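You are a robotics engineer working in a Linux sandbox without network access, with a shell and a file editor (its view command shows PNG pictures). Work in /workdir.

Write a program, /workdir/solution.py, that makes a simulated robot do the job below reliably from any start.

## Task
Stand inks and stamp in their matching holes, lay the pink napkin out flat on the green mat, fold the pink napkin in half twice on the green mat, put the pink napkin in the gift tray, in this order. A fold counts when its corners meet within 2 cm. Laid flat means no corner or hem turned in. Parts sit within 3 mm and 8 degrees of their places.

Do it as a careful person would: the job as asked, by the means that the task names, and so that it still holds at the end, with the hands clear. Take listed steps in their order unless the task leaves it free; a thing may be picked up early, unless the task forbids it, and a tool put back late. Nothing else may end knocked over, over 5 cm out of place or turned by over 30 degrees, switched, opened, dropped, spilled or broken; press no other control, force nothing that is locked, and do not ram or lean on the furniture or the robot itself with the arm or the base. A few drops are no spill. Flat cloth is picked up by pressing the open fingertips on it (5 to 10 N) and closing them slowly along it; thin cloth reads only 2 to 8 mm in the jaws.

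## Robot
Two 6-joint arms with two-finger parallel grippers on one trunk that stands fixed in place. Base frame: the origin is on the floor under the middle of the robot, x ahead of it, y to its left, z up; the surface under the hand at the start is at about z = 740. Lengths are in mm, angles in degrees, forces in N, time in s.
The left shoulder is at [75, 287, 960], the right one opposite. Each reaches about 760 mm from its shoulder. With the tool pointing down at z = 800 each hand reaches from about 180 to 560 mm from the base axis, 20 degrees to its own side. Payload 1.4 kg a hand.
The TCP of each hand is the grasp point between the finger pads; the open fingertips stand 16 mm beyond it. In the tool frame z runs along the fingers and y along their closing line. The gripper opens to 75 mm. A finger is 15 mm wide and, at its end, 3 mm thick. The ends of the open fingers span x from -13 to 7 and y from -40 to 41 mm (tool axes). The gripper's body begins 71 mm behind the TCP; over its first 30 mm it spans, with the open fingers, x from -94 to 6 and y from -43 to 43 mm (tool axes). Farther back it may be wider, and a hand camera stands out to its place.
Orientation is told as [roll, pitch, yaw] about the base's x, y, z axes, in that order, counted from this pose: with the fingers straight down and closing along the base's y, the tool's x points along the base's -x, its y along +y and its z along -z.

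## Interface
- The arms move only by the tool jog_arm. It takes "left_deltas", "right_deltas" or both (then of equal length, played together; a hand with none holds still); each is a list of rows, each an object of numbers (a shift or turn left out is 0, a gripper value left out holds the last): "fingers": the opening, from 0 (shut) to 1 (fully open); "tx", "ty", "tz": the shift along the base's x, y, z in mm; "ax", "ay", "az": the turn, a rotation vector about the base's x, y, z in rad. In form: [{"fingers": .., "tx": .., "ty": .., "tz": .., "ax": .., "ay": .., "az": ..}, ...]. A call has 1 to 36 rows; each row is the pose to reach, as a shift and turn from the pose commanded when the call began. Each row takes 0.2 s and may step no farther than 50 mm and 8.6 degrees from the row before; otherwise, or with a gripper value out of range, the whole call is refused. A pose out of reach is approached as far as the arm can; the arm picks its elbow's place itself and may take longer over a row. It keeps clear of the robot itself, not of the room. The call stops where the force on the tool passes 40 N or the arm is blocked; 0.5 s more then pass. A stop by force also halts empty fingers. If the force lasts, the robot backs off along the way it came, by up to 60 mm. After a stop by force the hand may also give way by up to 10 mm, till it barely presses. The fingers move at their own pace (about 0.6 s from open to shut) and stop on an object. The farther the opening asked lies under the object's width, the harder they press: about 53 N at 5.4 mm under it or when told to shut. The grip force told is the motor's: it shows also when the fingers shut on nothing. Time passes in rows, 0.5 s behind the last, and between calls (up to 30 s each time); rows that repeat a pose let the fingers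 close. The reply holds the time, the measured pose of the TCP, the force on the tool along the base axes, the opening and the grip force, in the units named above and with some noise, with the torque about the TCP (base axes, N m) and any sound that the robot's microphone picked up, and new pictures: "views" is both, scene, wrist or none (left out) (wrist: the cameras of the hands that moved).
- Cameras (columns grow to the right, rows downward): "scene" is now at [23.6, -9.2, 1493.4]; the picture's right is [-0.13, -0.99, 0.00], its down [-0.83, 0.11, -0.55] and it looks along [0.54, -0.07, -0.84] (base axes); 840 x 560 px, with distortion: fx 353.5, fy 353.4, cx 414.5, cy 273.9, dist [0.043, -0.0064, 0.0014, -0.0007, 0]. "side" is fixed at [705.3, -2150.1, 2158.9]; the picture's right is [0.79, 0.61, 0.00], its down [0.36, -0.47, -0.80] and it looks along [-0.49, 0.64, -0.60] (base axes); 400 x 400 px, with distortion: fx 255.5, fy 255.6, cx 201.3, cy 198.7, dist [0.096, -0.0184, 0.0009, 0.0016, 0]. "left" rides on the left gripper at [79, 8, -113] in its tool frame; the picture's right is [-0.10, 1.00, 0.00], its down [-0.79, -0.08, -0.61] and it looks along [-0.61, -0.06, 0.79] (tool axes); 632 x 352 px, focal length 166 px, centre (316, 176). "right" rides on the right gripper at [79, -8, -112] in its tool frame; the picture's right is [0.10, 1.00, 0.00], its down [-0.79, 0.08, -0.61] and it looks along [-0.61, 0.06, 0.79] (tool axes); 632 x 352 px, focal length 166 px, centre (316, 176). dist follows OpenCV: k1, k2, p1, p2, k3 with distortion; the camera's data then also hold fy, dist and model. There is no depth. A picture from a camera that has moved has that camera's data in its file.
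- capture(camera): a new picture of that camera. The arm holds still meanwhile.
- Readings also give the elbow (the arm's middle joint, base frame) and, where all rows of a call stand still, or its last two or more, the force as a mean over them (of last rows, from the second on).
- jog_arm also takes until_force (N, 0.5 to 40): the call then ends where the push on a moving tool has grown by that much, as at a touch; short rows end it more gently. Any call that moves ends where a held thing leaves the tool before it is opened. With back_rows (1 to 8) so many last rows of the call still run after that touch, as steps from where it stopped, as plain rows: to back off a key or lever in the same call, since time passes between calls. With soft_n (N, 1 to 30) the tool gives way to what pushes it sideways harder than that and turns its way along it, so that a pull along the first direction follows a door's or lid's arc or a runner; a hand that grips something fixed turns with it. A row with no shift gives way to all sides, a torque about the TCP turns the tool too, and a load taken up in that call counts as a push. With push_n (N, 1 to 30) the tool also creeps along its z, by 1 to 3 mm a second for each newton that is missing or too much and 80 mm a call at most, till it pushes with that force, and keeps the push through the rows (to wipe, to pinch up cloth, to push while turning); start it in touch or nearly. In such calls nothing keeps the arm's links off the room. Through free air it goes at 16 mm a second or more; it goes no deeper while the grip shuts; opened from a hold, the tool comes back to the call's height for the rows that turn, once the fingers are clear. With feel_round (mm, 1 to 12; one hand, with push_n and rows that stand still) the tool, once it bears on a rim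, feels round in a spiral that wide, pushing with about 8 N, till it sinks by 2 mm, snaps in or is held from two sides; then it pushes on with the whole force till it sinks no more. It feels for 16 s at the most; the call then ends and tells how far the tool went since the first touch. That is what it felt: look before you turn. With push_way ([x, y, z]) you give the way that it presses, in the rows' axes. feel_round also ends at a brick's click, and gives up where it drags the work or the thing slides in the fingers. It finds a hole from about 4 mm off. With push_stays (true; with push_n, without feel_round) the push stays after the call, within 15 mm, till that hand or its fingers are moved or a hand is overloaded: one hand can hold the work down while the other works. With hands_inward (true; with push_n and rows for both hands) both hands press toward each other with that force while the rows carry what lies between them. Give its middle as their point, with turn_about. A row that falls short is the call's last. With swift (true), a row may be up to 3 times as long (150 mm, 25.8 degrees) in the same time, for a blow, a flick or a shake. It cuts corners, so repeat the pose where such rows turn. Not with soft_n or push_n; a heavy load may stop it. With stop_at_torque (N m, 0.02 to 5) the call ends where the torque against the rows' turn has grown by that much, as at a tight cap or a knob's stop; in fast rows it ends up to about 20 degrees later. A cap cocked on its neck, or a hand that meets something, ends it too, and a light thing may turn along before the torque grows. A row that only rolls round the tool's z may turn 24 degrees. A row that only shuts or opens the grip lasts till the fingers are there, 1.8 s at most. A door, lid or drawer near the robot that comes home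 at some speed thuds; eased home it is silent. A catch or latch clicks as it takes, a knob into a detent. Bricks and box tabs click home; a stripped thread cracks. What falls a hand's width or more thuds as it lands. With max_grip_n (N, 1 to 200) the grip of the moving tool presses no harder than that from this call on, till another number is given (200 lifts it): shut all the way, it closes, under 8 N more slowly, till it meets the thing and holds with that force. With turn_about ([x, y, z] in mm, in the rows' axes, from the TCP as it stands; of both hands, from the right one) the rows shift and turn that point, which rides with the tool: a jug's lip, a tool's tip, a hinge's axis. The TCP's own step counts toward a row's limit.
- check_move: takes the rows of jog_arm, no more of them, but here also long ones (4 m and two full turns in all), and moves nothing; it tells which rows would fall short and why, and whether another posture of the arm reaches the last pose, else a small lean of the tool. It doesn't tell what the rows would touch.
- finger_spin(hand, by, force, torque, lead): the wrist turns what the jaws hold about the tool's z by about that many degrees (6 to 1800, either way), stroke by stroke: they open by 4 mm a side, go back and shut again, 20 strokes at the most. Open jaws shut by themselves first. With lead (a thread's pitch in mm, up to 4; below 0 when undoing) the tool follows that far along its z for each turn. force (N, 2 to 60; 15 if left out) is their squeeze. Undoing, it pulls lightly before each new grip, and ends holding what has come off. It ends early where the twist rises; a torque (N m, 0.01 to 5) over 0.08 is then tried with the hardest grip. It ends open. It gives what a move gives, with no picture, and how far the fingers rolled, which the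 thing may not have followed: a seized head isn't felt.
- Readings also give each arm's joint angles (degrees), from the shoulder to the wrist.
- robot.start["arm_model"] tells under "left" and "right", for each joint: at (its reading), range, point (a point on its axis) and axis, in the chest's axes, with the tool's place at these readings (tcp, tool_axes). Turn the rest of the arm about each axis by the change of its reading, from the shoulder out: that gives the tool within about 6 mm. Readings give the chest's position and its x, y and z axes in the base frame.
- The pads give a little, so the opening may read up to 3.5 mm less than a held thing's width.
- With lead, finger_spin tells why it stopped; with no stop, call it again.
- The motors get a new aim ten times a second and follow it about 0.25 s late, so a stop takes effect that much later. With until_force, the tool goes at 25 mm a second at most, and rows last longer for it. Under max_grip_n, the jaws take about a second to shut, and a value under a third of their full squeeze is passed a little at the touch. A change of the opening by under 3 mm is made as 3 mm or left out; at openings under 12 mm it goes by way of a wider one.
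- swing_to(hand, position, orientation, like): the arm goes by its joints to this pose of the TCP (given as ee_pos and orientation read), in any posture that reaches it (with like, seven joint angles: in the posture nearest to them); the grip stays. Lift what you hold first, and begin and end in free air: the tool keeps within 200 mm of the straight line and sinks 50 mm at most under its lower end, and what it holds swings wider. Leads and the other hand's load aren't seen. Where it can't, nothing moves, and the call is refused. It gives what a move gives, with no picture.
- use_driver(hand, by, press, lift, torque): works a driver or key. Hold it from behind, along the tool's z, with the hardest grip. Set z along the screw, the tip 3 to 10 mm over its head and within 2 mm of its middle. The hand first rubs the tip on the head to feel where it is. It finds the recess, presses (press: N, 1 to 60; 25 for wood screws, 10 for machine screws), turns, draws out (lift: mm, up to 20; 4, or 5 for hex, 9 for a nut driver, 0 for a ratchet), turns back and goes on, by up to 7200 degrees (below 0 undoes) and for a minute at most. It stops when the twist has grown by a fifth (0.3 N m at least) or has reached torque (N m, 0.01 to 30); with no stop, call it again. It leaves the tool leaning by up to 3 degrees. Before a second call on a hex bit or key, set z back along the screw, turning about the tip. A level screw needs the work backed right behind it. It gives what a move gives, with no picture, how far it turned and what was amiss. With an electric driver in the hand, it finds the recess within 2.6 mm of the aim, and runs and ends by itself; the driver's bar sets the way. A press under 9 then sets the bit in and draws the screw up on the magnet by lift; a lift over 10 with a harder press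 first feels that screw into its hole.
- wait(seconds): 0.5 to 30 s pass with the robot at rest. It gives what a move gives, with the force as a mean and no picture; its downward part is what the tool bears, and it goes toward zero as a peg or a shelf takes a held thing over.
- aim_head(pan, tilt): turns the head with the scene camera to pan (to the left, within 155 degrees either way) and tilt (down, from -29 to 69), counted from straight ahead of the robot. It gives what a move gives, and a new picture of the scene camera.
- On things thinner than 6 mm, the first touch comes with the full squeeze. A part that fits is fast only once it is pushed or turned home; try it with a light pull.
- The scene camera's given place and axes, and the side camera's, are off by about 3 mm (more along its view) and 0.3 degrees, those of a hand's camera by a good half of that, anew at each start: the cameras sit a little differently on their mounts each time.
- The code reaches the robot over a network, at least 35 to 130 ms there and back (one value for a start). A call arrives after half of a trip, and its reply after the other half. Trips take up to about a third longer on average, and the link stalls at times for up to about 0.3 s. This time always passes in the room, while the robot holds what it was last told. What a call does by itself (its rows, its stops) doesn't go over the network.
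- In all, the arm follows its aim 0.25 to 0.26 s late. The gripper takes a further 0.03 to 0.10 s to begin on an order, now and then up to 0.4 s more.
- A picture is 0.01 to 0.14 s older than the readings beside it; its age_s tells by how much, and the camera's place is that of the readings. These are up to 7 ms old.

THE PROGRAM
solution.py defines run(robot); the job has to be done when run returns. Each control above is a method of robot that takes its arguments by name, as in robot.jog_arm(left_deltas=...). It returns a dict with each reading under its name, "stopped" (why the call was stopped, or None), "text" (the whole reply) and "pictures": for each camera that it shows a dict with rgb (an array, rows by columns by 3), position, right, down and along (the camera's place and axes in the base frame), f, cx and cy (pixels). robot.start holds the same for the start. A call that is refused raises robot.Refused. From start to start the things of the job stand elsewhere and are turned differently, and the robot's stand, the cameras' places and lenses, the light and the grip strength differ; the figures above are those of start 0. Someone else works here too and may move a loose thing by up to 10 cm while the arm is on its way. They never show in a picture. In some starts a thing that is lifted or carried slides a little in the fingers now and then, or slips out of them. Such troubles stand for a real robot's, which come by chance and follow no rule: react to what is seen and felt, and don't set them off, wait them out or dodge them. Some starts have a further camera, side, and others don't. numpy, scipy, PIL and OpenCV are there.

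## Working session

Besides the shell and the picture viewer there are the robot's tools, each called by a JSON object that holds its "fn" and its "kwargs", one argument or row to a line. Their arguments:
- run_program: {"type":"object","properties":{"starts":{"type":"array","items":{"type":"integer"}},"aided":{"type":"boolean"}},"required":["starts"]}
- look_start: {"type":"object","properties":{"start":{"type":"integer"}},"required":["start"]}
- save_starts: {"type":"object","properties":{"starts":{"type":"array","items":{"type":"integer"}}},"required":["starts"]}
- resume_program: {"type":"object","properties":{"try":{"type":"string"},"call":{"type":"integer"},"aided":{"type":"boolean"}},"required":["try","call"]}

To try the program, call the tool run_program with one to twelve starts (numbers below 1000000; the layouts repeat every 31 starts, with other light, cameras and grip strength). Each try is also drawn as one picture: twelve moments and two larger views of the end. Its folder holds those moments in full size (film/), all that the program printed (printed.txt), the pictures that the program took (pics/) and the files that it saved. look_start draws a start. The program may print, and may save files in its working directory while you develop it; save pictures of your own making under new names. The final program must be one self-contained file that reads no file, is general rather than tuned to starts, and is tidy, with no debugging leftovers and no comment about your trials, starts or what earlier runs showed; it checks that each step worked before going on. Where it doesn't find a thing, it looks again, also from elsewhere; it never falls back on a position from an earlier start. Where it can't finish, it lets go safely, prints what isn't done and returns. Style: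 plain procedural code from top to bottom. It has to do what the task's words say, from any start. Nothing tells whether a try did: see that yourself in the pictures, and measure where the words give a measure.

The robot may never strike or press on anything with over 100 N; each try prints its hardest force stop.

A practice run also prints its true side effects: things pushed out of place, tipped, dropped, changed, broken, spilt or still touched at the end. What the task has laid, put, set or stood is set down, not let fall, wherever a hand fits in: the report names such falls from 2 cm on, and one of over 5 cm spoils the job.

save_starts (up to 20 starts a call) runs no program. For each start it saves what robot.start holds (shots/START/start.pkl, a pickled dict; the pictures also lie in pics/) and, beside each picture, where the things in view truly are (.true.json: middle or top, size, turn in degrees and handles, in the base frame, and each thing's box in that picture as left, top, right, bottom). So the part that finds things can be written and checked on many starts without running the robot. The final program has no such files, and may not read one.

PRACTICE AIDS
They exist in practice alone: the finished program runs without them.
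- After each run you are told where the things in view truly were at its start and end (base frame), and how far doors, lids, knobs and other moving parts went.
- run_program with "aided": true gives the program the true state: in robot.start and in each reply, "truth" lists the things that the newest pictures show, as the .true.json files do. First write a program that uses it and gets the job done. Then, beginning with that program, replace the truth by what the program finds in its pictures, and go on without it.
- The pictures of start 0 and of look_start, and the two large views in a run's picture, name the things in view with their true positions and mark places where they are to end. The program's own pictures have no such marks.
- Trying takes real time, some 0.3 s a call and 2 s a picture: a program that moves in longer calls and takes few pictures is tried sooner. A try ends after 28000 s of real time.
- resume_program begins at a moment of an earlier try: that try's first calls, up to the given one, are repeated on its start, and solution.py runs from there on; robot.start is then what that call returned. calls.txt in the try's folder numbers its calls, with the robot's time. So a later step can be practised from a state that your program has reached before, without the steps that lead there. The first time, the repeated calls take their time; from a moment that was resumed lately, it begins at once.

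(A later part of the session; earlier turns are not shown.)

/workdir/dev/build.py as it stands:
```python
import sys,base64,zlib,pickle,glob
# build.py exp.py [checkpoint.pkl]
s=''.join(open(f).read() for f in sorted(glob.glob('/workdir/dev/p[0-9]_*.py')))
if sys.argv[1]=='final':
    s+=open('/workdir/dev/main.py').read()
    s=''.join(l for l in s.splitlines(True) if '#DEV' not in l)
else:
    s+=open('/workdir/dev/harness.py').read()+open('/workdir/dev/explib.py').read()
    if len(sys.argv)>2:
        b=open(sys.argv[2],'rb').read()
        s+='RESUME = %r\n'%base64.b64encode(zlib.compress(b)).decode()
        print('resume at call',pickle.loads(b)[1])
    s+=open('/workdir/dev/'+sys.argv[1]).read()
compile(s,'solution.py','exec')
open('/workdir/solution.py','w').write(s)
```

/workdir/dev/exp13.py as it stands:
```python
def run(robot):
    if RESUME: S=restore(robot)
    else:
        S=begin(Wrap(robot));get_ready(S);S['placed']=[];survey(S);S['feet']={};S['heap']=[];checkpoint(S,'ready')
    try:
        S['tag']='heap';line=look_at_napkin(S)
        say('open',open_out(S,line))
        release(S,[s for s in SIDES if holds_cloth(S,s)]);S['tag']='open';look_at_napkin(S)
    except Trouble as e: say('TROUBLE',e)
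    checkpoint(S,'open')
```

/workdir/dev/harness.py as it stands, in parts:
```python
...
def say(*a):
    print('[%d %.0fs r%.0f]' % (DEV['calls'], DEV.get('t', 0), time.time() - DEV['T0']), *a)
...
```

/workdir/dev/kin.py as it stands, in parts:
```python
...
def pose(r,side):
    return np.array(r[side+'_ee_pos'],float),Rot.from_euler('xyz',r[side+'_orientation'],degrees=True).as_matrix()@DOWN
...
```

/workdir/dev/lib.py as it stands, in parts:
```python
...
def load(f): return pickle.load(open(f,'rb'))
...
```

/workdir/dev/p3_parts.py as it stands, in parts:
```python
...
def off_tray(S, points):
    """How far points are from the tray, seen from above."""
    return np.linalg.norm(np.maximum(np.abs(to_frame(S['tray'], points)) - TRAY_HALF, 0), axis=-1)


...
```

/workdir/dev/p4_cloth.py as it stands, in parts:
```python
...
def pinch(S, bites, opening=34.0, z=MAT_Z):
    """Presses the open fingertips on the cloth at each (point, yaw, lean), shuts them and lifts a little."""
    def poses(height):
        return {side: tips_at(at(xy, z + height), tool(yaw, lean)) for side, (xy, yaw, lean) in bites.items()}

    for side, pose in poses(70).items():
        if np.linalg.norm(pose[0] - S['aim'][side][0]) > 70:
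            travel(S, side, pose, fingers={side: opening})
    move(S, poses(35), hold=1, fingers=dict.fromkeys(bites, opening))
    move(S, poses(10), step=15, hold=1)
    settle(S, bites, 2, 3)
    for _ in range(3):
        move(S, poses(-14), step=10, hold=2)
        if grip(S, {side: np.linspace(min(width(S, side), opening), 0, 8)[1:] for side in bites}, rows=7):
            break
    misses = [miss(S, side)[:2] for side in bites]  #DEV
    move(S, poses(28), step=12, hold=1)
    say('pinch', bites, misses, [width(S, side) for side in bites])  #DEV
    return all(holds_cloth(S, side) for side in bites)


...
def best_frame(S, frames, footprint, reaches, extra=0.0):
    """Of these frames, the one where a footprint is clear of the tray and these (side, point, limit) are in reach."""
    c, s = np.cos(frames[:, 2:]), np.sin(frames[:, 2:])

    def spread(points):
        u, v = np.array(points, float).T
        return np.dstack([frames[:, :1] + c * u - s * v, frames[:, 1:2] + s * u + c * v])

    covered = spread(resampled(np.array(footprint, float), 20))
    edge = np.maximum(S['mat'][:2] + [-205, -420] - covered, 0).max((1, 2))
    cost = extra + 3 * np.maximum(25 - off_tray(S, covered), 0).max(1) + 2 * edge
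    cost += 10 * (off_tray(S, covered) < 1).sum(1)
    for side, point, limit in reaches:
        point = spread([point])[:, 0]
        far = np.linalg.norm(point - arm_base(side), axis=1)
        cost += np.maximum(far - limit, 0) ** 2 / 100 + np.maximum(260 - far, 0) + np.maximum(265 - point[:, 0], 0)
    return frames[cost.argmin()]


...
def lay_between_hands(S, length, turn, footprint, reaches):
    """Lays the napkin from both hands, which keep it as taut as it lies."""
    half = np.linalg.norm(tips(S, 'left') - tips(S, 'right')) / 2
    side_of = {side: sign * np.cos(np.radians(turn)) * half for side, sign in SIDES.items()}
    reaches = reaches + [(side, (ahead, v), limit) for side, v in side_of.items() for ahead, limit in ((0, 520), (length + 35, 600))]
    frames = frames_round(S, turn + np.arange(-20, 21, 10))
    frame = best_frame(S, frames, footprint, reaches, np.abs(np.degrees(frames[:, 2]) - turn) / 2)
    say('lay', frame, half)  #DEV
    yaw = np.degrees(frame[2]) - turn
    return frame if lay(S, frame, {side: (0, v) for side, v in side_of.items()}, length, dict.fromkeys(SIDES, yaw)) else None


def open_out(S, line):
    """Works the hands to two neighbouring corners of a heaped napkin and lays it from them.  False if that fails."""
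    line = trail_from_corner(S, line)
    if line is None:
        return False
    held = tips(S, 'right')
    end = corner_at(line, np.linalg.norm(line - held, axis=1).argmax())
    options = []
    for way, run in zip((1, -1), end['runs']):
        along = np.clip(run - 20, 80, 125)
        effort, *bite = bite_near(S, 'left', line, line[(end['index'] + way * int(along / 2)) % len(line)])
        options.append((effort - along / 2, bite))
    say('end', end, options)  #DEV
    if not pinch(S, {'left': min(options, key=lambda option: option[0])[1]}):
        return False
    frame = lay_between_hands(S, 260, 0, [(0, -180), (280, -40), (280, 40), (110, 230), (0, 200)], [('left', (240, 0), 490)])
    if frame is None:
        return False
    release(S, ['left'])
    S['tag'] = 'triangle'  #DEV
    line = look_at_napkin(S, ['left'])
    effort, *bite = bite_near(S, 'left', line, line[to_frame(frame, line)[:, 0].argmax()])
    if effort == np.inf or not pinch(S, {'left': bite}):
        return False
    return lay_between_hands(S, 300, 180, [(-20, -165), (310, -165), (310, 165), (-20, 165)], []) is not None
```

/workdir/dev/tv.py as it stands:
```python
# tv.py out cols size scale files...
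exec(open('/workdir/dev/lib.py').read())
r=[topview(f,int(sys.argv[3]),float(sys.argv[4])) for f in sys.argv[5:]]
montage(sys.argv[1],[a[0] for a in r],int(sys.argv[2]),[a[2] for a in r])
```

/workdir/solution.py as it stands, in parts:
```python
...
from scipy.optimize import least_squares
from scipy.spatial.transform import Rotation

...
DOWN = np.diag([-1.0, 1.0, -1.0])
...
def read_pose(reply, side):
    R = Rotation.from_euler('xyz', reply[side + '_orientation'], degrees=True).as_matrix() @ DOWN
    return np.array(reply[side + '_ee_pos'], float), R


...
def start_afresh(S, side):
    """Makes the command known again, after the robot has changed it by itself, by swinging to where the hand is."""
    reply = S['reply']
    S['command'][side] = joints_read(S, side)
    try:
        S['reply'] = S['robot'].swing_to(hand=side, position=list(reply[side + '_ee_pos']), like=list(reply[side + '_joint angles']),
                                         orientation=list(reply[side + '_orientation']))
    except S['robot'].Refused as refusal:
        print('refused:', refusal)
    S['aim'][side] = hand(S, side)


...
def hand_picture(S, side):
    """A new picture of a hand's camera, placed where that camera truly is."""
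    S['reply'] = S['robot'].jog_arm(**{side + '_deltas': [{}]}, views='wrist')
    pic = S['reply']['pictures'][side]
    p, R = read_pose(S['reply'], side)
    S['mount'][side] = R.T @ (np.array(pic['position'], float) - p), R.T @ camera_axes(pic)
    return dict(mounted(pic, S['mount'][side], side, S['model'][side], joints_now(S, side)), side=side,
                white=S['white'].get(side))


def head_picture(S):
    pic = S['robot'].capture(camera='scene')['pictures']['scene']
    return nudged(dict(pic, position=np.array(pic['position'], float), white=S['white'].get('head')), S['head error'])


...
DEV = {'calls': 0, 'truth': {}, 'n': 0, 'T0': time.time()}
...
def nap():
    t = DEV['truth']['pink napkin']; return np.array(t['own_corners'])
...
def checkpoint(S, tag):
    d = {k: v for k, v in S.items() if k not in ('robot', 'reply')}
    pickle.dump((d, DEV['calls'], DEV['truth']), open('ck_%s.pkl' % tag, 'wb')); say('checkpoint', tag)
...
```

```bash
cd /workdir; cp dev/explib.py dev/explib_old.py; cat > dev/explib.py <<'E'
def corners(S): return nap()[:,:2]+S['mat'][:2]-DEV['truth']['green mat_top']['top'][:2]
E
cat > dev/mock.py <<'E'
# mock.py checkpoint.pkl head pictures...  : runs solution.py on a perfect robot that shows these pictures in turn
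import sys,pickle,base64,zlib,os,numpy as np
src=open('/workdir/solution.py').read();G={};exec(compile(src,'solution.py','exec'),G)
ck=open(sys.argv[1],'rb').read();G['RESUME']=base64.b64encode(zlib.compress(ck)).decode();S0=pickle.loads(ck)[0]
pics=[pickle.load(open(f,'rb'))[0] for f in sys.argv[2:]];os.chdir('/tmp/x')
Rot=G['Rotation'];DOWN=G['DOWN']
class Mock:
    Refused=ValueError
    def __init__(s):
        s.pose={k:G['forward'](k,S0['command'][k]) for k in ('left','right')};s.w=dict(left=75,right=75);s.t=0;s.start=s.reply()
    def reply(s):
        r={'t':s.t,'stopped':None,'text':'t: 0','pictures':{k:s.pic(k) for k in s.pose}}
        for k,(p,R) in s.pose.items():
            r[k+'_ee_pos']=list(p);r[k+'_orientation']=list(Rot.from_matrix(R@DOWN).as_euler('xyz',degrees=True));r[k+'_width']=s.w[k];r[k+'_force']=[0,0,0];r[k+'_joint angles']=[0]*7
        return r
    def pic(s,k):
        p,R=s.pose[k];A=R@np.array([[0,1,0],[-.79,0,-.61],[-.61,0,.79]]).T
        return dict(rgb=np.zeros((352,632,3),np.uint8),position=p+R@[79,0,-112],right=A[:,0],down=A[:,1],along=A[:,2],f=166,cx=316,cy=176)
    def jog_arm(s,**k):
        for side in s.pose:
            rows=k.get(side+'_deltas')
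            if not rows: continue
            p0,R0=last=s.pose[side];assert len(rows)<=36
            for r in rows:
                p=p0+[r.get(a,0) for a in('tx','ty','tz')];R=G['rot']([r.get(a,0) for a in('ax','ay','az')])@R0
                assert np.linalg.norm(p-last[0])<=50 and np.degrees(np.linalg.norm(G['rotvec'](R@last[1].T)))<=8.6
                last=p,R
                if 'fingers' in r: s.w[side]=max(75*r['fingers'],1.5)
            s.pose[side]=last;n=len(rows)
            if os.environ.get('V'): print('   ',side,n,(p+16*R[:,2]).round(),np.degrees(G['inverse'](side,p,R)).round(),s.w[side])
        s.t+=0.2*n+0.6;return s.reply()
    def wait(s,**k): return s.reply()
    def aim_head(s,**k): return s.capture()
    def capture(s,**k):
        r=s.reply();r['pictures']={'scene':G['nudged'](pics.pop(0) if len(pics)>1 else pics[0],-S0['head error'])};return r
G['run'](Mock())
E
python3 dev/build.py exp13.py; python3 dev/mock.py runs/021_start3/ck_ready.pkl runs/021_start3/p030*.pkl runs/007_start2/p045_head_.pkl runs/008_start2/p073_head_.pkl | cut -c1-400
```

```text
[30 0s r0] heap open 0.25 top 797.0 [[602, -212, 744], [616, -328, 746], [668, -441, 741], [701, -274, 741]] 
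[39 14s r0] pinch {'right': [array([ 592.1, -225.9]), np.float64(26.864859802979854), 12]} [array([-10.7,   1.6])] [1.5]
[40 19s r0] up open 0.25 top 797.0 [[602, -212, 744], [616, -328, 746], [668, -441, 741], [701, -274, 741]] 
[42 25s r0] kite open 0.25 top 797.0 [[602, -212, 744], [616, -328, 746], [668, -441, 741], [701, -274, 741]] 
[42 25s r0] kite [ 340.  -401.7    1.4] 470.0957813429537
[42 25s r0] end {'tip': array([428.7,  64.3]), 'angle': np.float64(86.4350727626212), 'ways': [array([-0.9, -0.5]), array([ 0.4, -0.9])], 'runs': [68.0, 164.0], 'blunt': np.float64(3.8315256476860164), 'index': np.int64(257)} [(np.float64(-29.920455415431345), [array([381.3,  12.6]), np.float64(-27.86975048589707), 3]), (np.float64(-46.900868094114216), [array([453.3, -57.2]), np.float64(4.2101183
[51 39s r0] pinch {'left': [array([453.3, -57.2]), np.float64(4.210118358533016), 12]} [array([-10.2,   4.1])] [1.5]
[51 39s r1] lay [310.   88.3   0. ] 181.27428129135893
[53 45s r1] up open 0.25 top 797.0 [[602, -212, 744], [616, -328, 746], [668, -441, 741], [701, -274, 741]] 
[59 55s r1] triangle open 0.25 top 797.0 [[602, -212, 744], [616, -328, 746], [668, -441, 741], [701, -274, 741]] 
[68 70s r1] pinch {'left': [array([ 496.9, -200.9]), np.float64(-47.13361402534991), 42]} [array([-6.9,  2.7])] [1.5]
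[68 70s r1] lay [610.  -81.7   3.5] 111.62652084462793
[70 76s r1] up open 0.25 top 797.0 [[602, -212, 744], [616, -328, 746], [668, -441, 741], [701, -274, 741]] 
[71 81s r1] open True
[76 88s r1] open open 0.25 top 797.0 [[602, -212, 744], [616, -328, 746], [668, -441, 741], [701, -274, 741]] 
[76 88s r1] checkpoint open
```

```bash
cd /workdir; python3 - <<'E'
import pickle,glob
for f in sorted(glob.glob('runs/021_*/ck_ready.pkl')):
    S,n,T=pickle.load(open(f,'rb'));print(f,S['tray'],S['tray'][2]*57.3,T['gift tray']['centre'],T['gift tray']['yaw'],S['mat'])
E
```

```text
runs/021_start0/ck_ready.pkl [481.57506454 256.31842835   2.19328152] 125.6750313354866 [485.0, 254.0, 754.0] 125.0 [ 5.22152310e+02 -4.85327989e+01  3.03006705e-03]
runs/021_start10/ck_ready.pkl [507.5570556  239.73152244   1.23511052] 70.77183263609979 [503.0, 238.0, 754.0] 70.0 [ 4.78155939e+02 -4.94576800e+01  1.51055848e-03]
runs/021_start12/ck_ready.pkl [526.78347067 443.54513691   1.50593645] 86.29015854116932 [527.0, 440.0, 753.0] 86.0 [4.76503936e+02 5.13155717e+01 5.16181040e-03]
runs/021_start13/ck_ready.pkl [ 4.26921542e+02  3.26601599e+02 -3.16666667e-02] -1.8145000000000004 [424.0, 329.0, 754.0] -2.0 [ 4.78965436e+02 -3.94525827e+00  3.36095766e-03]
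runs/021_start3/ck_ready.pkl [474.39760072 189.90464795   4.94918837] 283.58849349693395 [474.0, 189.0, 755.0] -77.0 [ 4.76082712e+02 -5.16759629e+01  3.33063024e-03]
runs/021_start5/ck_ready.pkl [441.62637642 441.69599691   3.29867229] 189.01392200322988 [440.0, 441.0, 754.0] -171.0 [ 4.27190152e+02  9.96323675e+01 -1.40080410e-03]
```

```bash
cd /workdir; python3 - <<'E'
s=open('dev/p4_cloth.py').read()
s=s.replace("lay_between_hands(S, 260, 0, [(0, -180), (280, -40), (280, 40), (110, 230), (0, 200)], [('left', (240, 0), 490)])","lay_between_hands(S, 260, 180, [(0, -190), (90, -200), (280, -20), (280, 40), (0, 180)], [('left', (230, 10), 520)])")
s=s.replace("lay_between_hands(S, 300, 180,","lay_between_hands(S, 300, 0,")
s=s.replace("cost += 10 * (off_tray(S, covered) < 1).sum(1)","cost += 40 * (off_tray(S, covered) < 1).sum(1)")
s=s.replace("((0, 520), (length + 35, 600))","((0, 560), (length + 35, 620))")
s=s.replace("say('end', end, options)","say('end', end['tip'], round(end['angle']), end['runs'], [round(o[0]) for o in options])")
s=s.replace("say('pinch', bites, misses,","say('pinch', [(side, np.r_[tuple(b)]) for side, b in bites.items()], misses,")
open('dev/p4_cloth.py','w').write(s)
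E
python3 dev/build.py exp13.py; for s in 0 3 5; do python3 dev/mock.py runs/021_start$s/ck_ready.pkl runs/021_start$s/p030*.pkl runs/007_start2/p045_head_.pkl runs/008_start2/p073_head_.pkl | grep -E "lay|kite \[|Err" | cut -c1-200; done
```

```text
[43 26s r1] kite [ 330.  -328.5    1.2] 401.0237834734375
[52 41s r1] lay [600.  -88.5   3.3] 149.30703293355796
[69 71s r1] lay [ 340.  -108.5    0. ] 160.09763657523416
[42 25s r0] kite [ 340.  -401.7    1.4] 470.0957813429537
[51 39s r1] lay [ 590.  -131.7    3.3] 181.27428129135893
[68 71s r1] lay [ 320.  -181.7    0.2] 163.67883161305934
[43 26s r0] kite [ 320.  -320.4    1.4] 401.31799315655945
[52 40s r1] lay [570.   -0.4   3.1] 148.2956331468916
[69 70s r1] lay [280.   -0.4   0. ] 158.02587677881374
```

{"fn": "run_program", "kwargs": {
  "starts": [0,3,5,10,12,13],
  "aided": true
}}

```text
start 0: the program ran to its end; ended at 249 s after 122 calls; force stops 0; side effects: none; picture: runs/022_start0/film.png
truly, at the start (base frame, mm): gift tray middle [485.0, 254.0, 754.0], turned 125.0 degrees; blue ink bottle middle [426.0, -380.0, 769.0], turned -170.0 degrees; red ink bottle middle [383.0, -316.0, 769.0], turned 7.0 degrees; yellow ink bottle middle [519.0, -343.0, 769.0], turned 130.0 degrees; green ink bottle middle [367.0, -524.0, 769.0], turned 126.0 degrees; snowflake stamp middle [317.0, -191.0, 767.0], turned -138.0 degrees; pink napkin middle [664.0, -273.0, 758.0], its own corners [[612.0, -191.0, 744.0], [620.0, -289.0, 741.0], [736.0, -416.0, 741.0], [676.0, -217.0, 756.0]], 24% lying open; green mat top [525.0, -50.0, 742.0], turned -90.0 degrees; gift tray top [459.0, 236.0, 745.0], turned 125.0 degrees; green album page middle [446.0, -565.0, 755.0], turned -87.0 degrees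; purple album page middle [532.0, -565.0, 755.0], turned -88.0 degrees; ribbed drying rest middle [535.0, -565.0, 746.0], turned -90.0 degrees
truly, at the end (base frame, mm): gift tray middle [485.0, 254.0, 754.0], turned 125.0 degrees; blue ink bottle middle [426.0, -380.0, 769.0], turned -170.0 degrees; red ink bottle middle [383.0, -316.0, 769.0], turned 7.0 degrees; yellow ink bottle middle [519.0, -343.0, 769.0], turned 130.0 degrees; green ink bottle middle [367.0, -524.0, 769.0], turned 126.0 degrees; snowflake stamp middle [315.0, -179.0, 767.0], turned -91.0 degrees; pink napkin middle [377.0, -85.0, 749.0], its own corners [[322.0, -234.0, 758.0], [349.0, -30.0, 748.0], [325.0, 11.0, 742.0], [519.0, -55.0, 749.0]], 41% lying open; green mat top [525.0, -50.0, 742.0], turned -90.0 degrees; gift tray top [459.0, 236.0, 745.0], turned 125.0 degrees; green album page middle [446.0, -565.0, 755.0], turned -87.0 degrees
0.1 top 1179.0 [[475, 129, 1128], [493, 129, 934], [455, 83, 828], [522, 150, 945]] 
[41 86s r107] kite open 0.32 top 776.0 [[311, -279, 748], [380, -105, 756], [400, -11, 743], [446, -132, 751]] 
[41 86s r107] kite [ 330.  -326.2    1.2] 323.92722546175384
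stopped: stopped in row 5 (right hand): the held thing left the tool; the commanded pose is now the measured one
[53 109s r151] pinch [('right', array([375.4, -43.4,  -3.2,   3. ]))] [array([4. , 3.2])] [0.8]
[55 115s r154] up open 0.32 top 787.0 [[297, -256, 739], [381, -92, 752], [396, -8, 743], [451, -125, 750]] 
[57 120s r161] kite open 0.35 top 773.0 [[305, -279, 748], [382, -95, 753], [396, -8, 743], [437, -135, 748]] 
[57 120s r161] kite [ 330.  -326.2    1.2] 323.66386410779415
stopped: stopped in row 5 (right hand): the held thing left the tool; the commanded pose is now the measured one
[68 139s r195] pinch [('right', array([376.1, -45. ,  42.3,   3. ]))] [array([1.2, 1.5])] [2.5]
[70 144s r211] up open 0.09 top 1190.0 [[497, 88, 792], [535, 181, 967], [516, 127, 1190], [535, 112, 906]] 
[72 150s r225] kite open 0.29 top 782.0 [[520, -67, 745], [441, -163, 763], [369, -324, 741], [394, -106, 751]] 
[72 150s r225] kite [ 330.  -326.2    1.2] 321.953322097587
[84 169s r262] pinch [('right', array([494.7, -95. , -33.1,   3. ]))] [array([1. , 4.7])] [1.5]
[86 176s r278] up open 0.09 top 1167.0 [[476, 111, 1148], [468, 85, 896], [456, 73, 765], [467, 106, 881]] 
[88 181s r294] kite open 0.33 top 779.0 [[305, -314, 759], [350, -73, 743], [406, 52, 749], [417, -62, 765]] 
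[88 181s r294] kite [ 330.  -326.2    1.2] 378.38232940886286
[88 181s r294] end [402.3  57.7] 51 [86.0, 180.0] [-29, -44]
[97 201s r350] pinch [('left', array([437.2, -70.9, -26.8,  15. ]))] [array([  7.4, -11.2])] [1.5]
[97 201s r351] lay [600.  -86.2   3.3] 138.28517201454864
[99 206s r362] up open 0.18 top 1028.0 [[309, -270, 1015], [288, -60, 896], [275, 88, 908], [256, -11, 1028]] 
[105 218s r394] triangle open 0.36 top 763.0 [[599, -220, 755], [470, -28, 751], [473, 116, 743], [544, 43, 760]] 
[114 232s r426] pinch [('left', array([448.9,  49.9, -36. ,   3. ]))] [array([-1.5, -5.6])] [1.7]
[114 232s r426] lay [ 340.  -106.2    0. ] 160.899787890328
[116 238s r440] up open 0.21 top 1081.0 [[658, -253, 1067], [680, -16, 1058], [674, 76, 1000], [717, -54, 883]] 
[117 242s r452] open True
[122 249s r464] open open 0.41 top 769.0 [[322, -234, 758], [349, -30, 748], [325, 11, 742], [519, -55, 749]] 
[122 249s r464] checkpoint open

start 3: the program crashed; ended at 187 s after 92 calls; force stops 0; side effects: none; picture: runs/022_start3/film.png
truly, at the start (base frame, mm): gift tray middle [474.0, 189.0, 755.0], turned -77.0 degrees; blue ink bottle middle [432.0, -309.0, 769.0], turned -1.0 degrees; red ink bottle middle [343.0, -348.0, 769.0], turned -65.0 degrees; yellow ink bottle middle [521.0, -435.0, 769.0], turned 25.0 degrees; green ink bottle middle [272.0, -208.0, 769.0], turned -44.0 degrees; snowflake stamp middle [342.0, -461.0, 767.0], turned -3.0 degrees; pink napkin middle [615.0, -313.0, 757.0], its own corners [[602.0, -212.0, 744.0], [616.0, -328.0, 746.0], [668.0, -441.0, 741.0], [701.0, -274.0, 741.0]], 25% lying open; green mat top [475.0, -50.0, 742.0], turned -90.0 degrees; gift tray top [504.0, 196.0, 746.0], turned -77.0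 degrees; green album page middle [396.0, -565.0, 755.0], turned -87.0 degrees; purple album page middle [482.0, -565.0, 755.0], turned -88.0 degrees
truly, at the end (base frame, mm): gift tray middle [474.0, 189.0, 755.0], turned -77.0 degrees; blue ink bottle middle [432.0, -309.0, 769.0], turned -1.0 degrees; red ink bottle middle [313.0, -454.0, 753.0], turned -20.0 degrees; yellow ink bottle middle [521.0, -435.0, 769.0], turned 25.0 degrees; green ink bottle middle [272.0, -208.0, 769.0], turned -44.0 degrees; snowflake stamp middle [342.0, -461.0, 767.0], turned -3.0 degrees; pink napkin middle [338.0, -223.0, 752.0], its own corners [[357.0, -42.0, 743.0], [351.0, -108.0, 762.0], [374.0, -383.0, 749.0], [402.0, -225.0, 746.0]], 31% lying open; green mat top [475.0, -50.0, 742.0], turned -90.0 degrees; gift tray top [504.0, 196.0, 746.0], turned -77.0 degrees; green album page middle [396.0, -565.0, 755.0], turned -87.0 degrees; purple album page middle [482.0, -565.0, 755.0], turned -88.0 degrees; ribbed drying rest middle [485.0, -565.0, 746.0], turned -90.0 degrees; red album page middle [568.0, -565.0, 755.0], turned -91.0 degrees; white album page middle [396.0, -703.0, 755.0], turned -89.0 degrees; album front cover middle [486.0, -703.0, 756.0], turned -92.0 degrees; ribbed drying rest middle [485.0, -703.0, 746.0], turned -90.0 degrees
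 r47] heap open 0.25 top 797.0 [[602, -212, 744], [616, -328, 746], [668, -441, 741], [701, -274, 741]] 
[38 76s r85] pinch [('right', array([ 592.3, -225.8,   26.9,   12. ]))] [array([ 5.5, -1.3])] [2.5]
[40 81s r102] up open 0.1 top 1199.0 [[402, 93, 1156], [404, 104, 996], [436, 44, 874], [499, 37, 981]] 
[42 87s r121] kite open 0.27 top 785.0 [[336, -349, 764], [376, -202, 743], [417, -104, 743], [357, -245, 743]] 
[42 87s r121] kite [ 340.  -401.7    1.4] 303.3514492660851
[54 105s r157] pinch [('right', array([ 423.8, -163.8,   12.8,    3. ]))] [array([1.9, 3.6])] [1.7]
[56 110s r170] up open 0.1 top 1188.0 [[449, 42, 822], [466, 38, 927], [399, 86, 1168], [394, 84, 931]] 
[58 116s r185] kite open 0.29 top 788.0 [[451, -123, 750], [395, -162, 766], [354, -362, 761], [327, -225, 742]] 
[58 116s r185] kite [ 340.  -401.7    1.4] 304.734330964998
[68 136s r217] pinch [('right', array([ 421.7, -145.7,   26.7,    3. ]))] [array([ 2.4, -3. ])] [4.4]
[70 141s r230] up open 0.09 top 1197.0 [[417, 75, 1193], [360, 34, 941], [430, -6, 819], [487, 98, 937]] 
[72 147s r250] kite open 0.32 top 778.0 [[365, -387, 754], [285, -211, 753], [419, -101, 750], [399, -158, 755]] 
[72 147s r250] kite [ 340.  -401.7    1.4] 304.1030045272664
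stopped: stopped in row 4 (right hand): the held thing left the tool; the commanded pose is now the measured one
[86 173s r298] pinch [('right', array([ 414.5, -136.9,   13.6,    3. ]))] [array([2.1, 0.6])] [2.3]
[87 178s r310] up open 0.09 top 1190.0 [[364, 15, 804], [411, 79, 891], [416, 80, 1190], [445, 69, 975]] 
[89 183s r325] kite open 0.3 top 777.0 [[357, -42, 743], [351, -106, 764], [365, -390, 758], [402, -225, 746]] 
[89 183s r325] kite [ 340.  -401.7    1.4] 352.8982426331435
[92 187s r332] open False
Traceback (most recent call last):
  File "solution.py", line 1379, in run
    release(S,[s for s in SIDES if holds_cloth(S,s)]);S['tag']='open';look_at_napkin(S)
    ~~~~~~~^^^^^^^^^^^^^^^^^^^^^^^^^^^^^^^^^^^^^^^^^^
  File "solution.py", line 1244, in release
    move(S, heights(MAT_Z + 4), step=14, hold=1)
    ~~~~^^^^^^^^^^^^^^^^^^^^^^^^^^^^^^^^^^^^^^^^
  File "solution.py", line 192, in move
    for k in range(len(next(iter(paths.values()))) - 1):
                       ~~~~^^^^^^^^^^^^^^^^^^^^^^
StopIteration

start 5: the program crashed; ended at 183 s after 86 calls; force stops 0; side effects: none; picture: runs/022_start5/film.png
truly, at the start (base frame, mm): gift tray middle [440.0, 441.0, 754.0], turned -171.0 degrees; blue ink bottle middle [275.0, -201.0, 769.0], turned -77.0 degrees; red ink bottle middle [406.0, -221.0, 769.0], turned -121.0 degrees; yellow ink bottle middle [370.0, -312.0, 769.0], turned 100.0 degrees; green ink bottle middle [299.0, -318.0, 769.0], turned 144.0 degrees; snowflake stamp middle [328.0, -230.0, 767.0], turned -169.0 degrees; pink napkin middle [574.0, -107.0, 759.0], its own corners [[539.0, -14.0, 743.0], [517.0, -111.0, 741.0], [622.0, -247.0, 741.0], [688.0, -46.0, 741.0]], 35% lying open; green mat top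 [425.0, 100.0, 742.0], turned -90.0 degrees; gift tray top [445.0, 410.0, 745.0], turned -171.0 degrees; green album page middle [346.0, -415.0, 755.0], turned -87.0 degrees; purple album page middle [432.0, -415.0, 755.0], turned -88.0 degrees; ribbed drying rest middle [435.0, -415.0, 746.0], turned -90.0 degrees; red album page middle [518.0, -415.0, 755.0], turned -91.0 degrees
truly, at the end (base frame, mm): gift tray middle [440.0, 441.0, 754.0], turned -171.0 degrees; blue ink bottle middle [274.0, -202.0, 769.0], turned -78.0 degrees; red ink bottle middle [406.0, -221.0, 769.0], turned -121.0 degrees; yellow ink bottle middle [372.0, -309.0, 769.0], turned 99.0 degrees; green ink bottle middle [283.0, -332.0, 769.0], turned 121.0 degrees; snowflake stamp middle [387.0, -258.0, 754.0], turned 5.0 degrees; pink napkin middle [315.0, -211.0, 756.0], its own corners [[353.0, -318.0, 749.0], [317.0, -306.0, 747.0], [393.0, -49.0, 743.0], [378.0, -150.0, 741.0]], 25% lying open; green mat top [425.0, 100.0, 742.0], turned -90.0 degrees; gift tray top [445.0, 410.0, 745.0], turned -171.0 degrees; green album page middle [346.0, -415.0, 755.0], turned -87.0 degrees; purple album page middle [432.0, -415.0, 755.0], turned -88.0 degrees; ribbed drying rest middle [435.0, -415.0, 746.0], turned -90.0 degrees; red album page middle [518.0, -415.0, 755.0], turned -91.0 degrees; white album page middle [346.0, -553.0, 755.0], turned -89.0 degrees; album front cover middle [436.0, -553.0, 756.0], turned -92.0 degrees; ribbed drying rest middle [435.0, -553.0, 746.0], turned -90.0 degrees
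[29 56s r46] checkpoint ready
[30 56s r48] heap open 0.35 top 803.0 [[539, -14, 743], [517, -111, 741], [622, -247, 741], [688, -46, 741]] 
[39 72s r71] pinch [('right', array([ 685.3, -170.5,    9.5,   36. ]))] [array([10.8,  2.6])] [1.8]
[41 78s r86] up open 0.11 top 1182.0 [[395, 102, 871], [360, 124, 864], [400, 114, 1017], [417, 134, 1046]] 
[43 84s r103] kite open 0.25 top 801.0 [[350, -58, 746], [290, -69, 756], [390, -266, 763], [353, -232, 778]] 
[43 84s r103] kite [ 320.  -320.4    1.4] 274.815495530392
[54 106s r148] pinch [('right', array([341.9, -67.6,  72.7,   3. ]))] [array([-1.1,  5.4])] [2.2]
[55 111s r160] up open 0.13 top 1197.0 [[377, 193, 1105], [400, 178, 1158], [435, 122, 891], [433, 76, 872]] 
[57 117s r177] kite open 0.28 top 803.0 [[373, -264, 752], [344, -288, 760], [416, -98, 743], [388, -89, 744]] 
[57 117s r177] kite [ 320.  -320.4    1.4] 258.85414243356985
[67 138s r216] pinch [('right', array([291.7, -80.2,  90.5,   3. ]))] [array([2. , 3.3])] [1.8]
[68 143s r229] up open 0.1 top 1188.0 [[442, 145, 896], [403, 80, 877], [430, 177, 1086], [420, 146, 1076]] 
[70 148s r246] kite open 0.24 top 803.0 [[358, -29, 743], [349, -77, 743], [360, -302, 741], [352, -226, 741]] 
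[70 148s r246] kite [ 320.  -320.4    1.4] 294.8734599681915
[79 168s r281] pinch [('right', array([343.6, -66.2,  42.4,   3. ]))] [array([ 1.5, -4.8])] [2.9]
[81 173s r293] up open 0.1 top 1219.0 [[400, 146, 1219], [397, 146, 1171], [418, 169, 881], [420, 176, 931]] 
[83 179s r311] kite open 0.25 top 807.0 [[355, -319, 766], [317, -310, 742], [393, -50, 743], [378, -150, 741]] 
[83 179s r311] kite [ 320.  -320.4    1.4] 281.91603762895016
[86 182s r319] open False
Traceback (most recent call last):
  File "solution.py", line 1379, in run
    release(S,[s for s in SIDES if holds_cloth(S,s)]);S['tag']='open';look_at_napkin(S)
    ~~~~~~~^^^^^^^^^^^^^^^^^^^^^^^^^^^^^^^^^^^^^^^^^^
  File "solution.py", line 1244, in release
    move(S, heights(MAT_Z + 4), step=14, hold=1)
    ~~~~^^^^^^^^^^^^^^^^^^^^^^^^^^^^^^^^^^^^^^^^
  File "solution.py", line 192, in move
    for k in range(len(next(iter(paths.values()))) - 1):
                       ~~~~^^^^^^^^^^^^^^^^^^^^^^
StopIteration

start 10: the program crashed; ended at 72 s after 39 calls; force stops 0; side effects: none; picture: runs/022_start10/film.png
truly, at the start (base frame, mm): gift tray middle [503.0, 238.0, 754.0], turned 70.0 degrees; blue ink bottle middle [419.0, -313.0, 769.0], turned -172.0 degrees; red ink bottle middle [466.0, -386.0, 769.0], turned -72.0 degrees; yellow ink bottle middle [271.0, -216.0, 769.0], turned -107.0 degrees; green ink bottle middle [337.0, -344.0, 769.0], turned -88.0 degrees; snowflake stamp middle [257.0, -357.0, 767.0], turned -125.0 degrees; pink napkin middle [623.0, -256.0, 760.0], its own corners [[582.0, -176.0, 743.0], [571.0, -261.0, 741.0], [676.0, -394.0, 741.0], [639.0, -193.0, 749.0]], 28% lying open; green mat top [475.0, -50.0, 742.0], turned -90.0 degrees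; gift tray top [474.0, 248.0, 745.0], turned 70.0 degrees; green album page middle [396.0, -565.0, 755.0], turned -87.0 degrees; white album page middle [396.0, -703.0, 755.0], turned -89.0 degrees; purple album page middle [482.0, -565.0, 755.0], turned -88.0 degrees; ribbed drying rest middle [485.0, -565.0, 746.0], turned -90.0 degrees; album front cover middle [486.0, -703.0, 756.0], turned -92.0 degrees; ribbed drying rest middle [485.0, -703.0, 746.0], turned -90.0 degrees; red album page middle [568.0, -565.0, 755.0], turned -91.0 degrees
truly, at the end (base frame, mm): gift tray middle [503.0, 238.0, 754.0], turned 70.0 degrees; blue ink bottle middle [419.0, -313.0, 769.0], turned -172.0 degrees; red ink bottle middle [466.0, -386.0, 769.0], turned -72.0 degrees; yellow ink bottle middle [271.0, -216.0, 769.0], turned -107.0 degrees; green ink bottle middle [337.0, -344.0, 769.0], turned -88.0 degrees; snowflake stamp middle [257.0, -357.0, 767.0], turned -125.0 degrees; pink napkin middle [624.0, -256.0, 758.0], its own corners [[582.0, -176.0, 743.0], [571.0, -261.0, 741.0], [673.0, -386.0, 741.0], [640.0, -197.0, 748.0]], 29% lying open; green mat top [475.0, -50.0, 742.0], turned -90.0 degrees; gift tray top [474.0, 248.0, 745.0], turned 70.0 degrees; red album page middle [568.0, -565.0, 755.0], turned -91.0 degrees; ribbed drying rest middle [485.0, -565.0, 746.0], turned -90.0 degrees; purple album page middle [482.0, -565.0, 755.0], turned -88.0 degrees; green album page middle [396.0, -565.0, 755.0], turned -87.0 degrees; teal album page middle [568.0, -703.0, 755.0], turned -93.0 degrees; album front cover middle [486.0, -703.0, 756.0], turned -92.0 degrees; ribbed drying rest middle [485.0, -703.0, 746.0], turned -90.0 degrees
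[29 56s r46] checkpoint ready
[30 56s r47] heap open 0.28 top 797.0 [[582, -176, 743], [571, -261, 741], [676, -394, 741], [639, -193, 749]] 
[39 72s r70] pinch [('right', array([ 688.3, -377.3,  -10.6,   36. ]))] [array([12.6, -1.9])] [0.0]
[39 72s r70] open False
Traceback (most recent call last):
  File "solution.py", line 1379, in run
    release(S,[s for s in SIDES if holds_cloth(S,s)]);S['tag']='open';look_at_napkin(S)
    ~~~~~~~^^^^^^^^^^^^^^^^^^^^^^^^^^^^^^^^^^^^^^^^^^
  File "solution.py", line 1244, in release
    move(S, heights(MAT_Z + 4), step=14, hold=1)
    ~~~~^^^^^^^^^^^^^^^^^^^^^^^^^^^^^^^^^^^^^^^^
  File "solution.py", line 192, in move
    for k in range(len(next(iter(paths.values()))) - 1):
                       ~~~~^^^^^^^^^^^^^^^^^^^^^^
StopIteration

start 12: the program ran to its end; ended at 208 s after 105 calls; force stops 0; side effects: none; picture: runs/022_start12/film.png
truly, at the start (base frame, mm): gift tray middle [527.0, 440.0, 753.0], turned 86.0 degrees; blue ink bottle middle [292.0, -225.0, 769.0], turned 163.0 degrees; red ink bottle middle [413.0, -246.0, 769.0], turned 160.0 degrees; yellow ink bottle middle [461.0, -322.0, 769.0], turned -49.0 degrees; green ink bottle middle [351.0, -220.0, 769.0], turned -1.0 degrees; snowflake stamp middle [395.0, -333.0, 767.0], turned 3.0 degrees; pink napkin middle [587.0, -209.0, 758.0], its own corners [[543.0, -123.0, 744.0], [531.0, -212.0, 741.0], [647.0, -341.0, 741.0], [688.0, -144.0, 741.0]], 31% lying open; green mat top [475.0, 50.0, 742.0], turned -90.0 degrees; gift tray top [496.0, 443.0, 744.0], turned 86.0 degrees; green album page middle [396.0, -465.0, 755.0], turned -87.0 degrees; purple album page middle [482.0, -465.0, 755.0], turned -88.0 degrees
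truly, at the end (base frame, mm): gift tray middle [527.0, 440.0, 753.0], turned 86.0 degrees; blue ink bottle middle [292.0, -225.0, 769.0], turned 163.0 degrees; red ink bottle middle [413.0, -246.0, 769.0], turned 160.0 degrees; yellow ink bottle middle [461.0, -322.0, 769.0], turned -49.0 degrees; green ink bottle middle [256.0, -292.0, 753.0], turned -25.0 degrees; snowflake stamp middle [395.0, -333.0, 767.0], turned 3.0 degrees; pink napkin middle [349.0, -4.0, 750.0], its own corners [[323.0, -190.0, 752.0], [265.0, 83.0, 741.0], [504.0, 135.0, 757.0], [282.0, 33.0, 744.0]], 36% lying open; green mat top [475.0, 50.0, 742.0], turned -90.0 degrees; gift tray top [496.0, 443.0, 744.0], turned 86.0 degrees; green album page middle [396.0, -465.0, 755.0], turned -87.0 degrees; purple album page middle [482.0, -465.0, 755.0], turned -88.0 degrees
[29 56s r44] checkpoint ready
[30 56s r46] heap open 0.31 top 797.0 [[543, -123, 744], [531, -212, 741], [647, -341, 741], [688, -144, 741]] 
[39 71s r74] pinch [('right', array([ 534.7, -138.7,   22.7,    9. ]))] [array([-1.2,  0.9])] [2.2]
[40 76s r86] up open 0.09 top 1203.0 [[426, 110, 1161], [390, 70, 966], [449, 62, 857], [410, 130, 987]] 
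[42 82s r106] kite open 0.32 top 778.0 [[334, -331, 765], [339, -141, 750], [421, -54, 743], [453, -230, 762]] 
[42 82s r106] kite [ 340.  -368.7    1.4] 324.05022400804927
[54 104s r150] pinch [('right', array([423.9, -89. ,  33.7,   3. ]))] [array([3. , 0.9])] [1.9]
[55 108s r165] up open 0.08 top 1194.0 [[412, 22, 801], [416, 2, 927], [426, 93, 1194], [355, 98, 903]] 
[57 114s r182] kite open 0.4 top 786.0 [[454, -26, 748], [437, -145, 751], [355, -370, 752], [314, -111, 745]] 
[57 114s r182] kite [ 340.  -368.7    1.4] 362.14750327699676
[69 133s r209] pinch [('right', array([451.2, -59.7,  34.6,   3. ]))] [array([1.4, 2.9])] [1.9]
[70 137s r219] up open 0.09 top 1196.0 [[424, 90, 1196], [366, 100, 885], [398, 15, 782], [381, 178, 944]] 
[72 143s r236] kite open 0.34 top 770.0 [[357, -372, 760], [402, -90, 746], [385, 1, 743], [455, -164, 745]] 
[72 143s r236] kite [ 340.  -368.7    1.4] 373.59550250466475
[72 143s r236] end [375.5   6.9] 60 [54.0, 44.0] [-29, -22]
[81 158s r274] pinch [('left', array([357.3, -62.2, -22.2,   3. ]))] [array([-0.2, -0.6])] [1.6]
[81 158s r275] lay [580.   -8.7   3.1] 154.28468388424037
[82 162s r288] up open 0.16 top 1031.0 [[308, -158, 1027], [305, 19, 800], [234, 177, 980], [297, -6, 814]] 
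[88 173s r324] triangle open 0.44 top 769.0 [[598, -159, 764], [366, 16, 743], [511, 169, 751], [376, -22, 743]] 
[97 191s r376] pinch [('left', array([403.1,  24.8, -42.3,   3. ]))] [array([ 3.7, -5. ])] [2.2]
[97 191s r376] lay [300.  -48.7   0. ] 125.05552865047966
[99 197s r391] up open 0.12 top 1080.0 [[648, -172, 1080], [613, 77, 1021], [669, 82, 825], [638, 47, 1039]] 
[100 202s r405] open True
[105 208s r417] open open 0.36 top 777.0 [[323, -190, 752], [265, 83, 741], [504, 135, 757], [282, 33, 744]] 
[105 208s r417] checkpoint open

start 13: the program ran to its end; ended at 232 s after 104 calls; force stops 0; side effects: kit blue on the floor; picture: runs/022_start13/film.png
truly, at the start (base frame, mm): gift tray middle [424.0, 329.0, 754.0], turned -2.0 degrees; blue ink bottle middle [321.0, -279.0, 769.0], turned -85.0 degrees; red ink bottle middle [342.0, -345.0, 769.0], turned 163.0 degrees; yellow ink bottle middle [306.0, -449.0, 769.0], turned 153.0 degrees; green ink bottle middle [467.0, -261.0, 769.0], turned 113.0 degrees; snowflake stamp middle [414.0, -290.0, 767.0], turned -121.0 degrees; pink napkin middle [604.0, -270.0, 754.0], its own corners [[577.0, -184.0, 744.0], [597.0, -289.0, 741.0], [681.0, -388.0, 741.0], [679.0, -206.0, 741.0]], 28% lying open; green mat top [475.0, 0.0, 742.0], turned -90.0 degrees; gift tray top [425.0, 360.0, 745.0], turned -2.0 degrees; green album page middle [396.0, -515.0, 755.0], turned -87.0 degrees; white album page middle [396.0, -653.0, 755.0], turned -89.0 degrees; purple album page middle [482.0, -515.0, 755.0], turned -88.0 degrees; ribbed drying rest middle [485.0, -515.0, 746.0], turned -90.0 degrees; album front cover middle [486.0, -653.0, 756.0], turned -92.0 degrees; ribbed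 drying rest middle [485.0, -653.0, 746.0], turned -90.0 degrees; red album page middle [568.0, -515.0, 755.0], turned -91.0 degrees
truly, at the end (base frame, mm): gift tray middle [424.0, 329.0, 754.0], turned -2.0 degrees; blue ink bottle middle [-8.0, -264.0, 13.0], turned -76.0 degrees; red ink bottle middle [331.0, -415.0, 769.0], turned 166.0 degrees; yellow ink bottle middle [306.0, -449.0, 769.0], turned 153.0 degrees; green ink bottle middle [467.0, -261.0, 769.0], turned 113.0 degrees; snowflake stamp middle [414.0, -290.0, 767.0], turned -121.0 degrees; pink napkin middle [389.0, -32.0, 749.0], its own corners [[318.0, -140.0, 748.0], [411.0, -42.0, 745.0], [550.0, 90.0, 747.0], [263.0, 84.0, 741.0]], 55% lying open; green mat top [475.0, 0.0, 742.0], turned -90.0 degrees; gift tray top [425.0, 360.0, 745.0], turned -2.0 degrees; green album page middle [396.0, -515.0, 755.0], turned -87.0 degrees
[29 57s r46] checkpoint ready
[30 57s r47] heap open 0.28 top 783.0 [[577, -184, 744], [597, -289, 741], [681, -388, 741], [679, -206, 741]] 
[39 73s r77] pinch [('right', array([ 571.3, -202.1,   14.7,   12. ]))] [array([ 7. , -3.9])] [3.2]
[41 78s r94] up open 0.1 top 1192.0 [[411, 88, 1184], [382, 128, 1081], [450, 122, 918], [461, 139, 992]] 
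[43 84s r118] kite open 0.24 top 785.0 [[339, -361, 755], [337, -257, 762], [367, -115, 743], [423, -234, 763]] 
[43 84s r118] kite [ 340.  -373.5    1.4] 252.45262970859577
[54 106s r161] pinch [('right', array([ 360.5, -158.1,   30. ,    3. ]))] [array([ 4. , -1.4])] [2.4]
NOTE 55 ['heard: thud, thud']
[56 111s r176] up open 0.1 top 1200.0 [[353, 58, 808], [460, 127, 932], [428, 111, 1182], [381, 97, 915]] 
[58 117s r190] kite open 0.36 top 785.0 [[365, -14, 743], [375, -189, 742], [363, -356, 741], [403, -135, 743]] 
[58 117s r190] kite [ 340.  -373.5    1.4] 353.9906314481342
[68 138s r221] pinch [('right', array([378.9, -52.7,  41.9,   3. ]))] [array([ 6.4, -0.8])] [2.4]
[70 143s r231] up open 0.09 top 1199.0 [[427, 100, 1190], [400, 99, 899], [387, 48, 786], [358, 114, 938]] 
[72 149s r245] kite open 0.44 top 770.0 [[354, -364, 747], [441, -126, 750], [248, 8, 718], [438, -138, 752]] 
[72 149s r245] kite [ 340.  -373.5    1.4] 380.5053571027357
[72 149s r245] end [232.1   5.5] 55 [44.0, 172.0] [-26, -48]
[79 167s r286] pinch [('left', array([ 322. ,  -94.2, -114.4,    3. ]))] [array([2.8, 1.5])] [3.2]
[79 167s r286] lay [590.  -43.5   3.1] 138.45506067477788
[81 175s r306] up open 0.16 top 1042.0 [[315, -170, 1013], [335, 64, 908], [276, 126, 900], [331, 45, 888]] 
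[87 186s r337] triangle open 0.29 top 781.0 [[607, -165, 748], [489, 68, 743], [479, 129, 743], [468, 42, 743]] 
[96 216s r394] pinch [('left', array([501.6,  33.7, -32.8,  15. ]))] [array([ 4.8, -3.4])] [2.0]
[96 216s r394] lay [300.  -43.5   0. ] 112.94000219069997
[98 221s r411] up open 0.12 top 1076.0 [[652, -145, 1068], [630, -67, 837], [637, 58, 789], [616, 63, 1028]] 
[99 226s r424] open True
[104 232s r436] open open 0.55 top 770.0 [[318, -140, 748], [411, -42, 745], [550, 90, 747], [263, 84, 741]] 
[104 232s r436] checkpoint open
```

```bash
cd /workdir; python3 dev/tv.py /tmp/a.png 6 330 1.6 runs/022_start0/p*.pkl runs/022_start12/p*.pkl runs/022_start13/p*.pkl runs/022_start3/p*.pkl runs/022_start5/p*.pkl 2>&1 | tail -3
```

```text
(no output)
```

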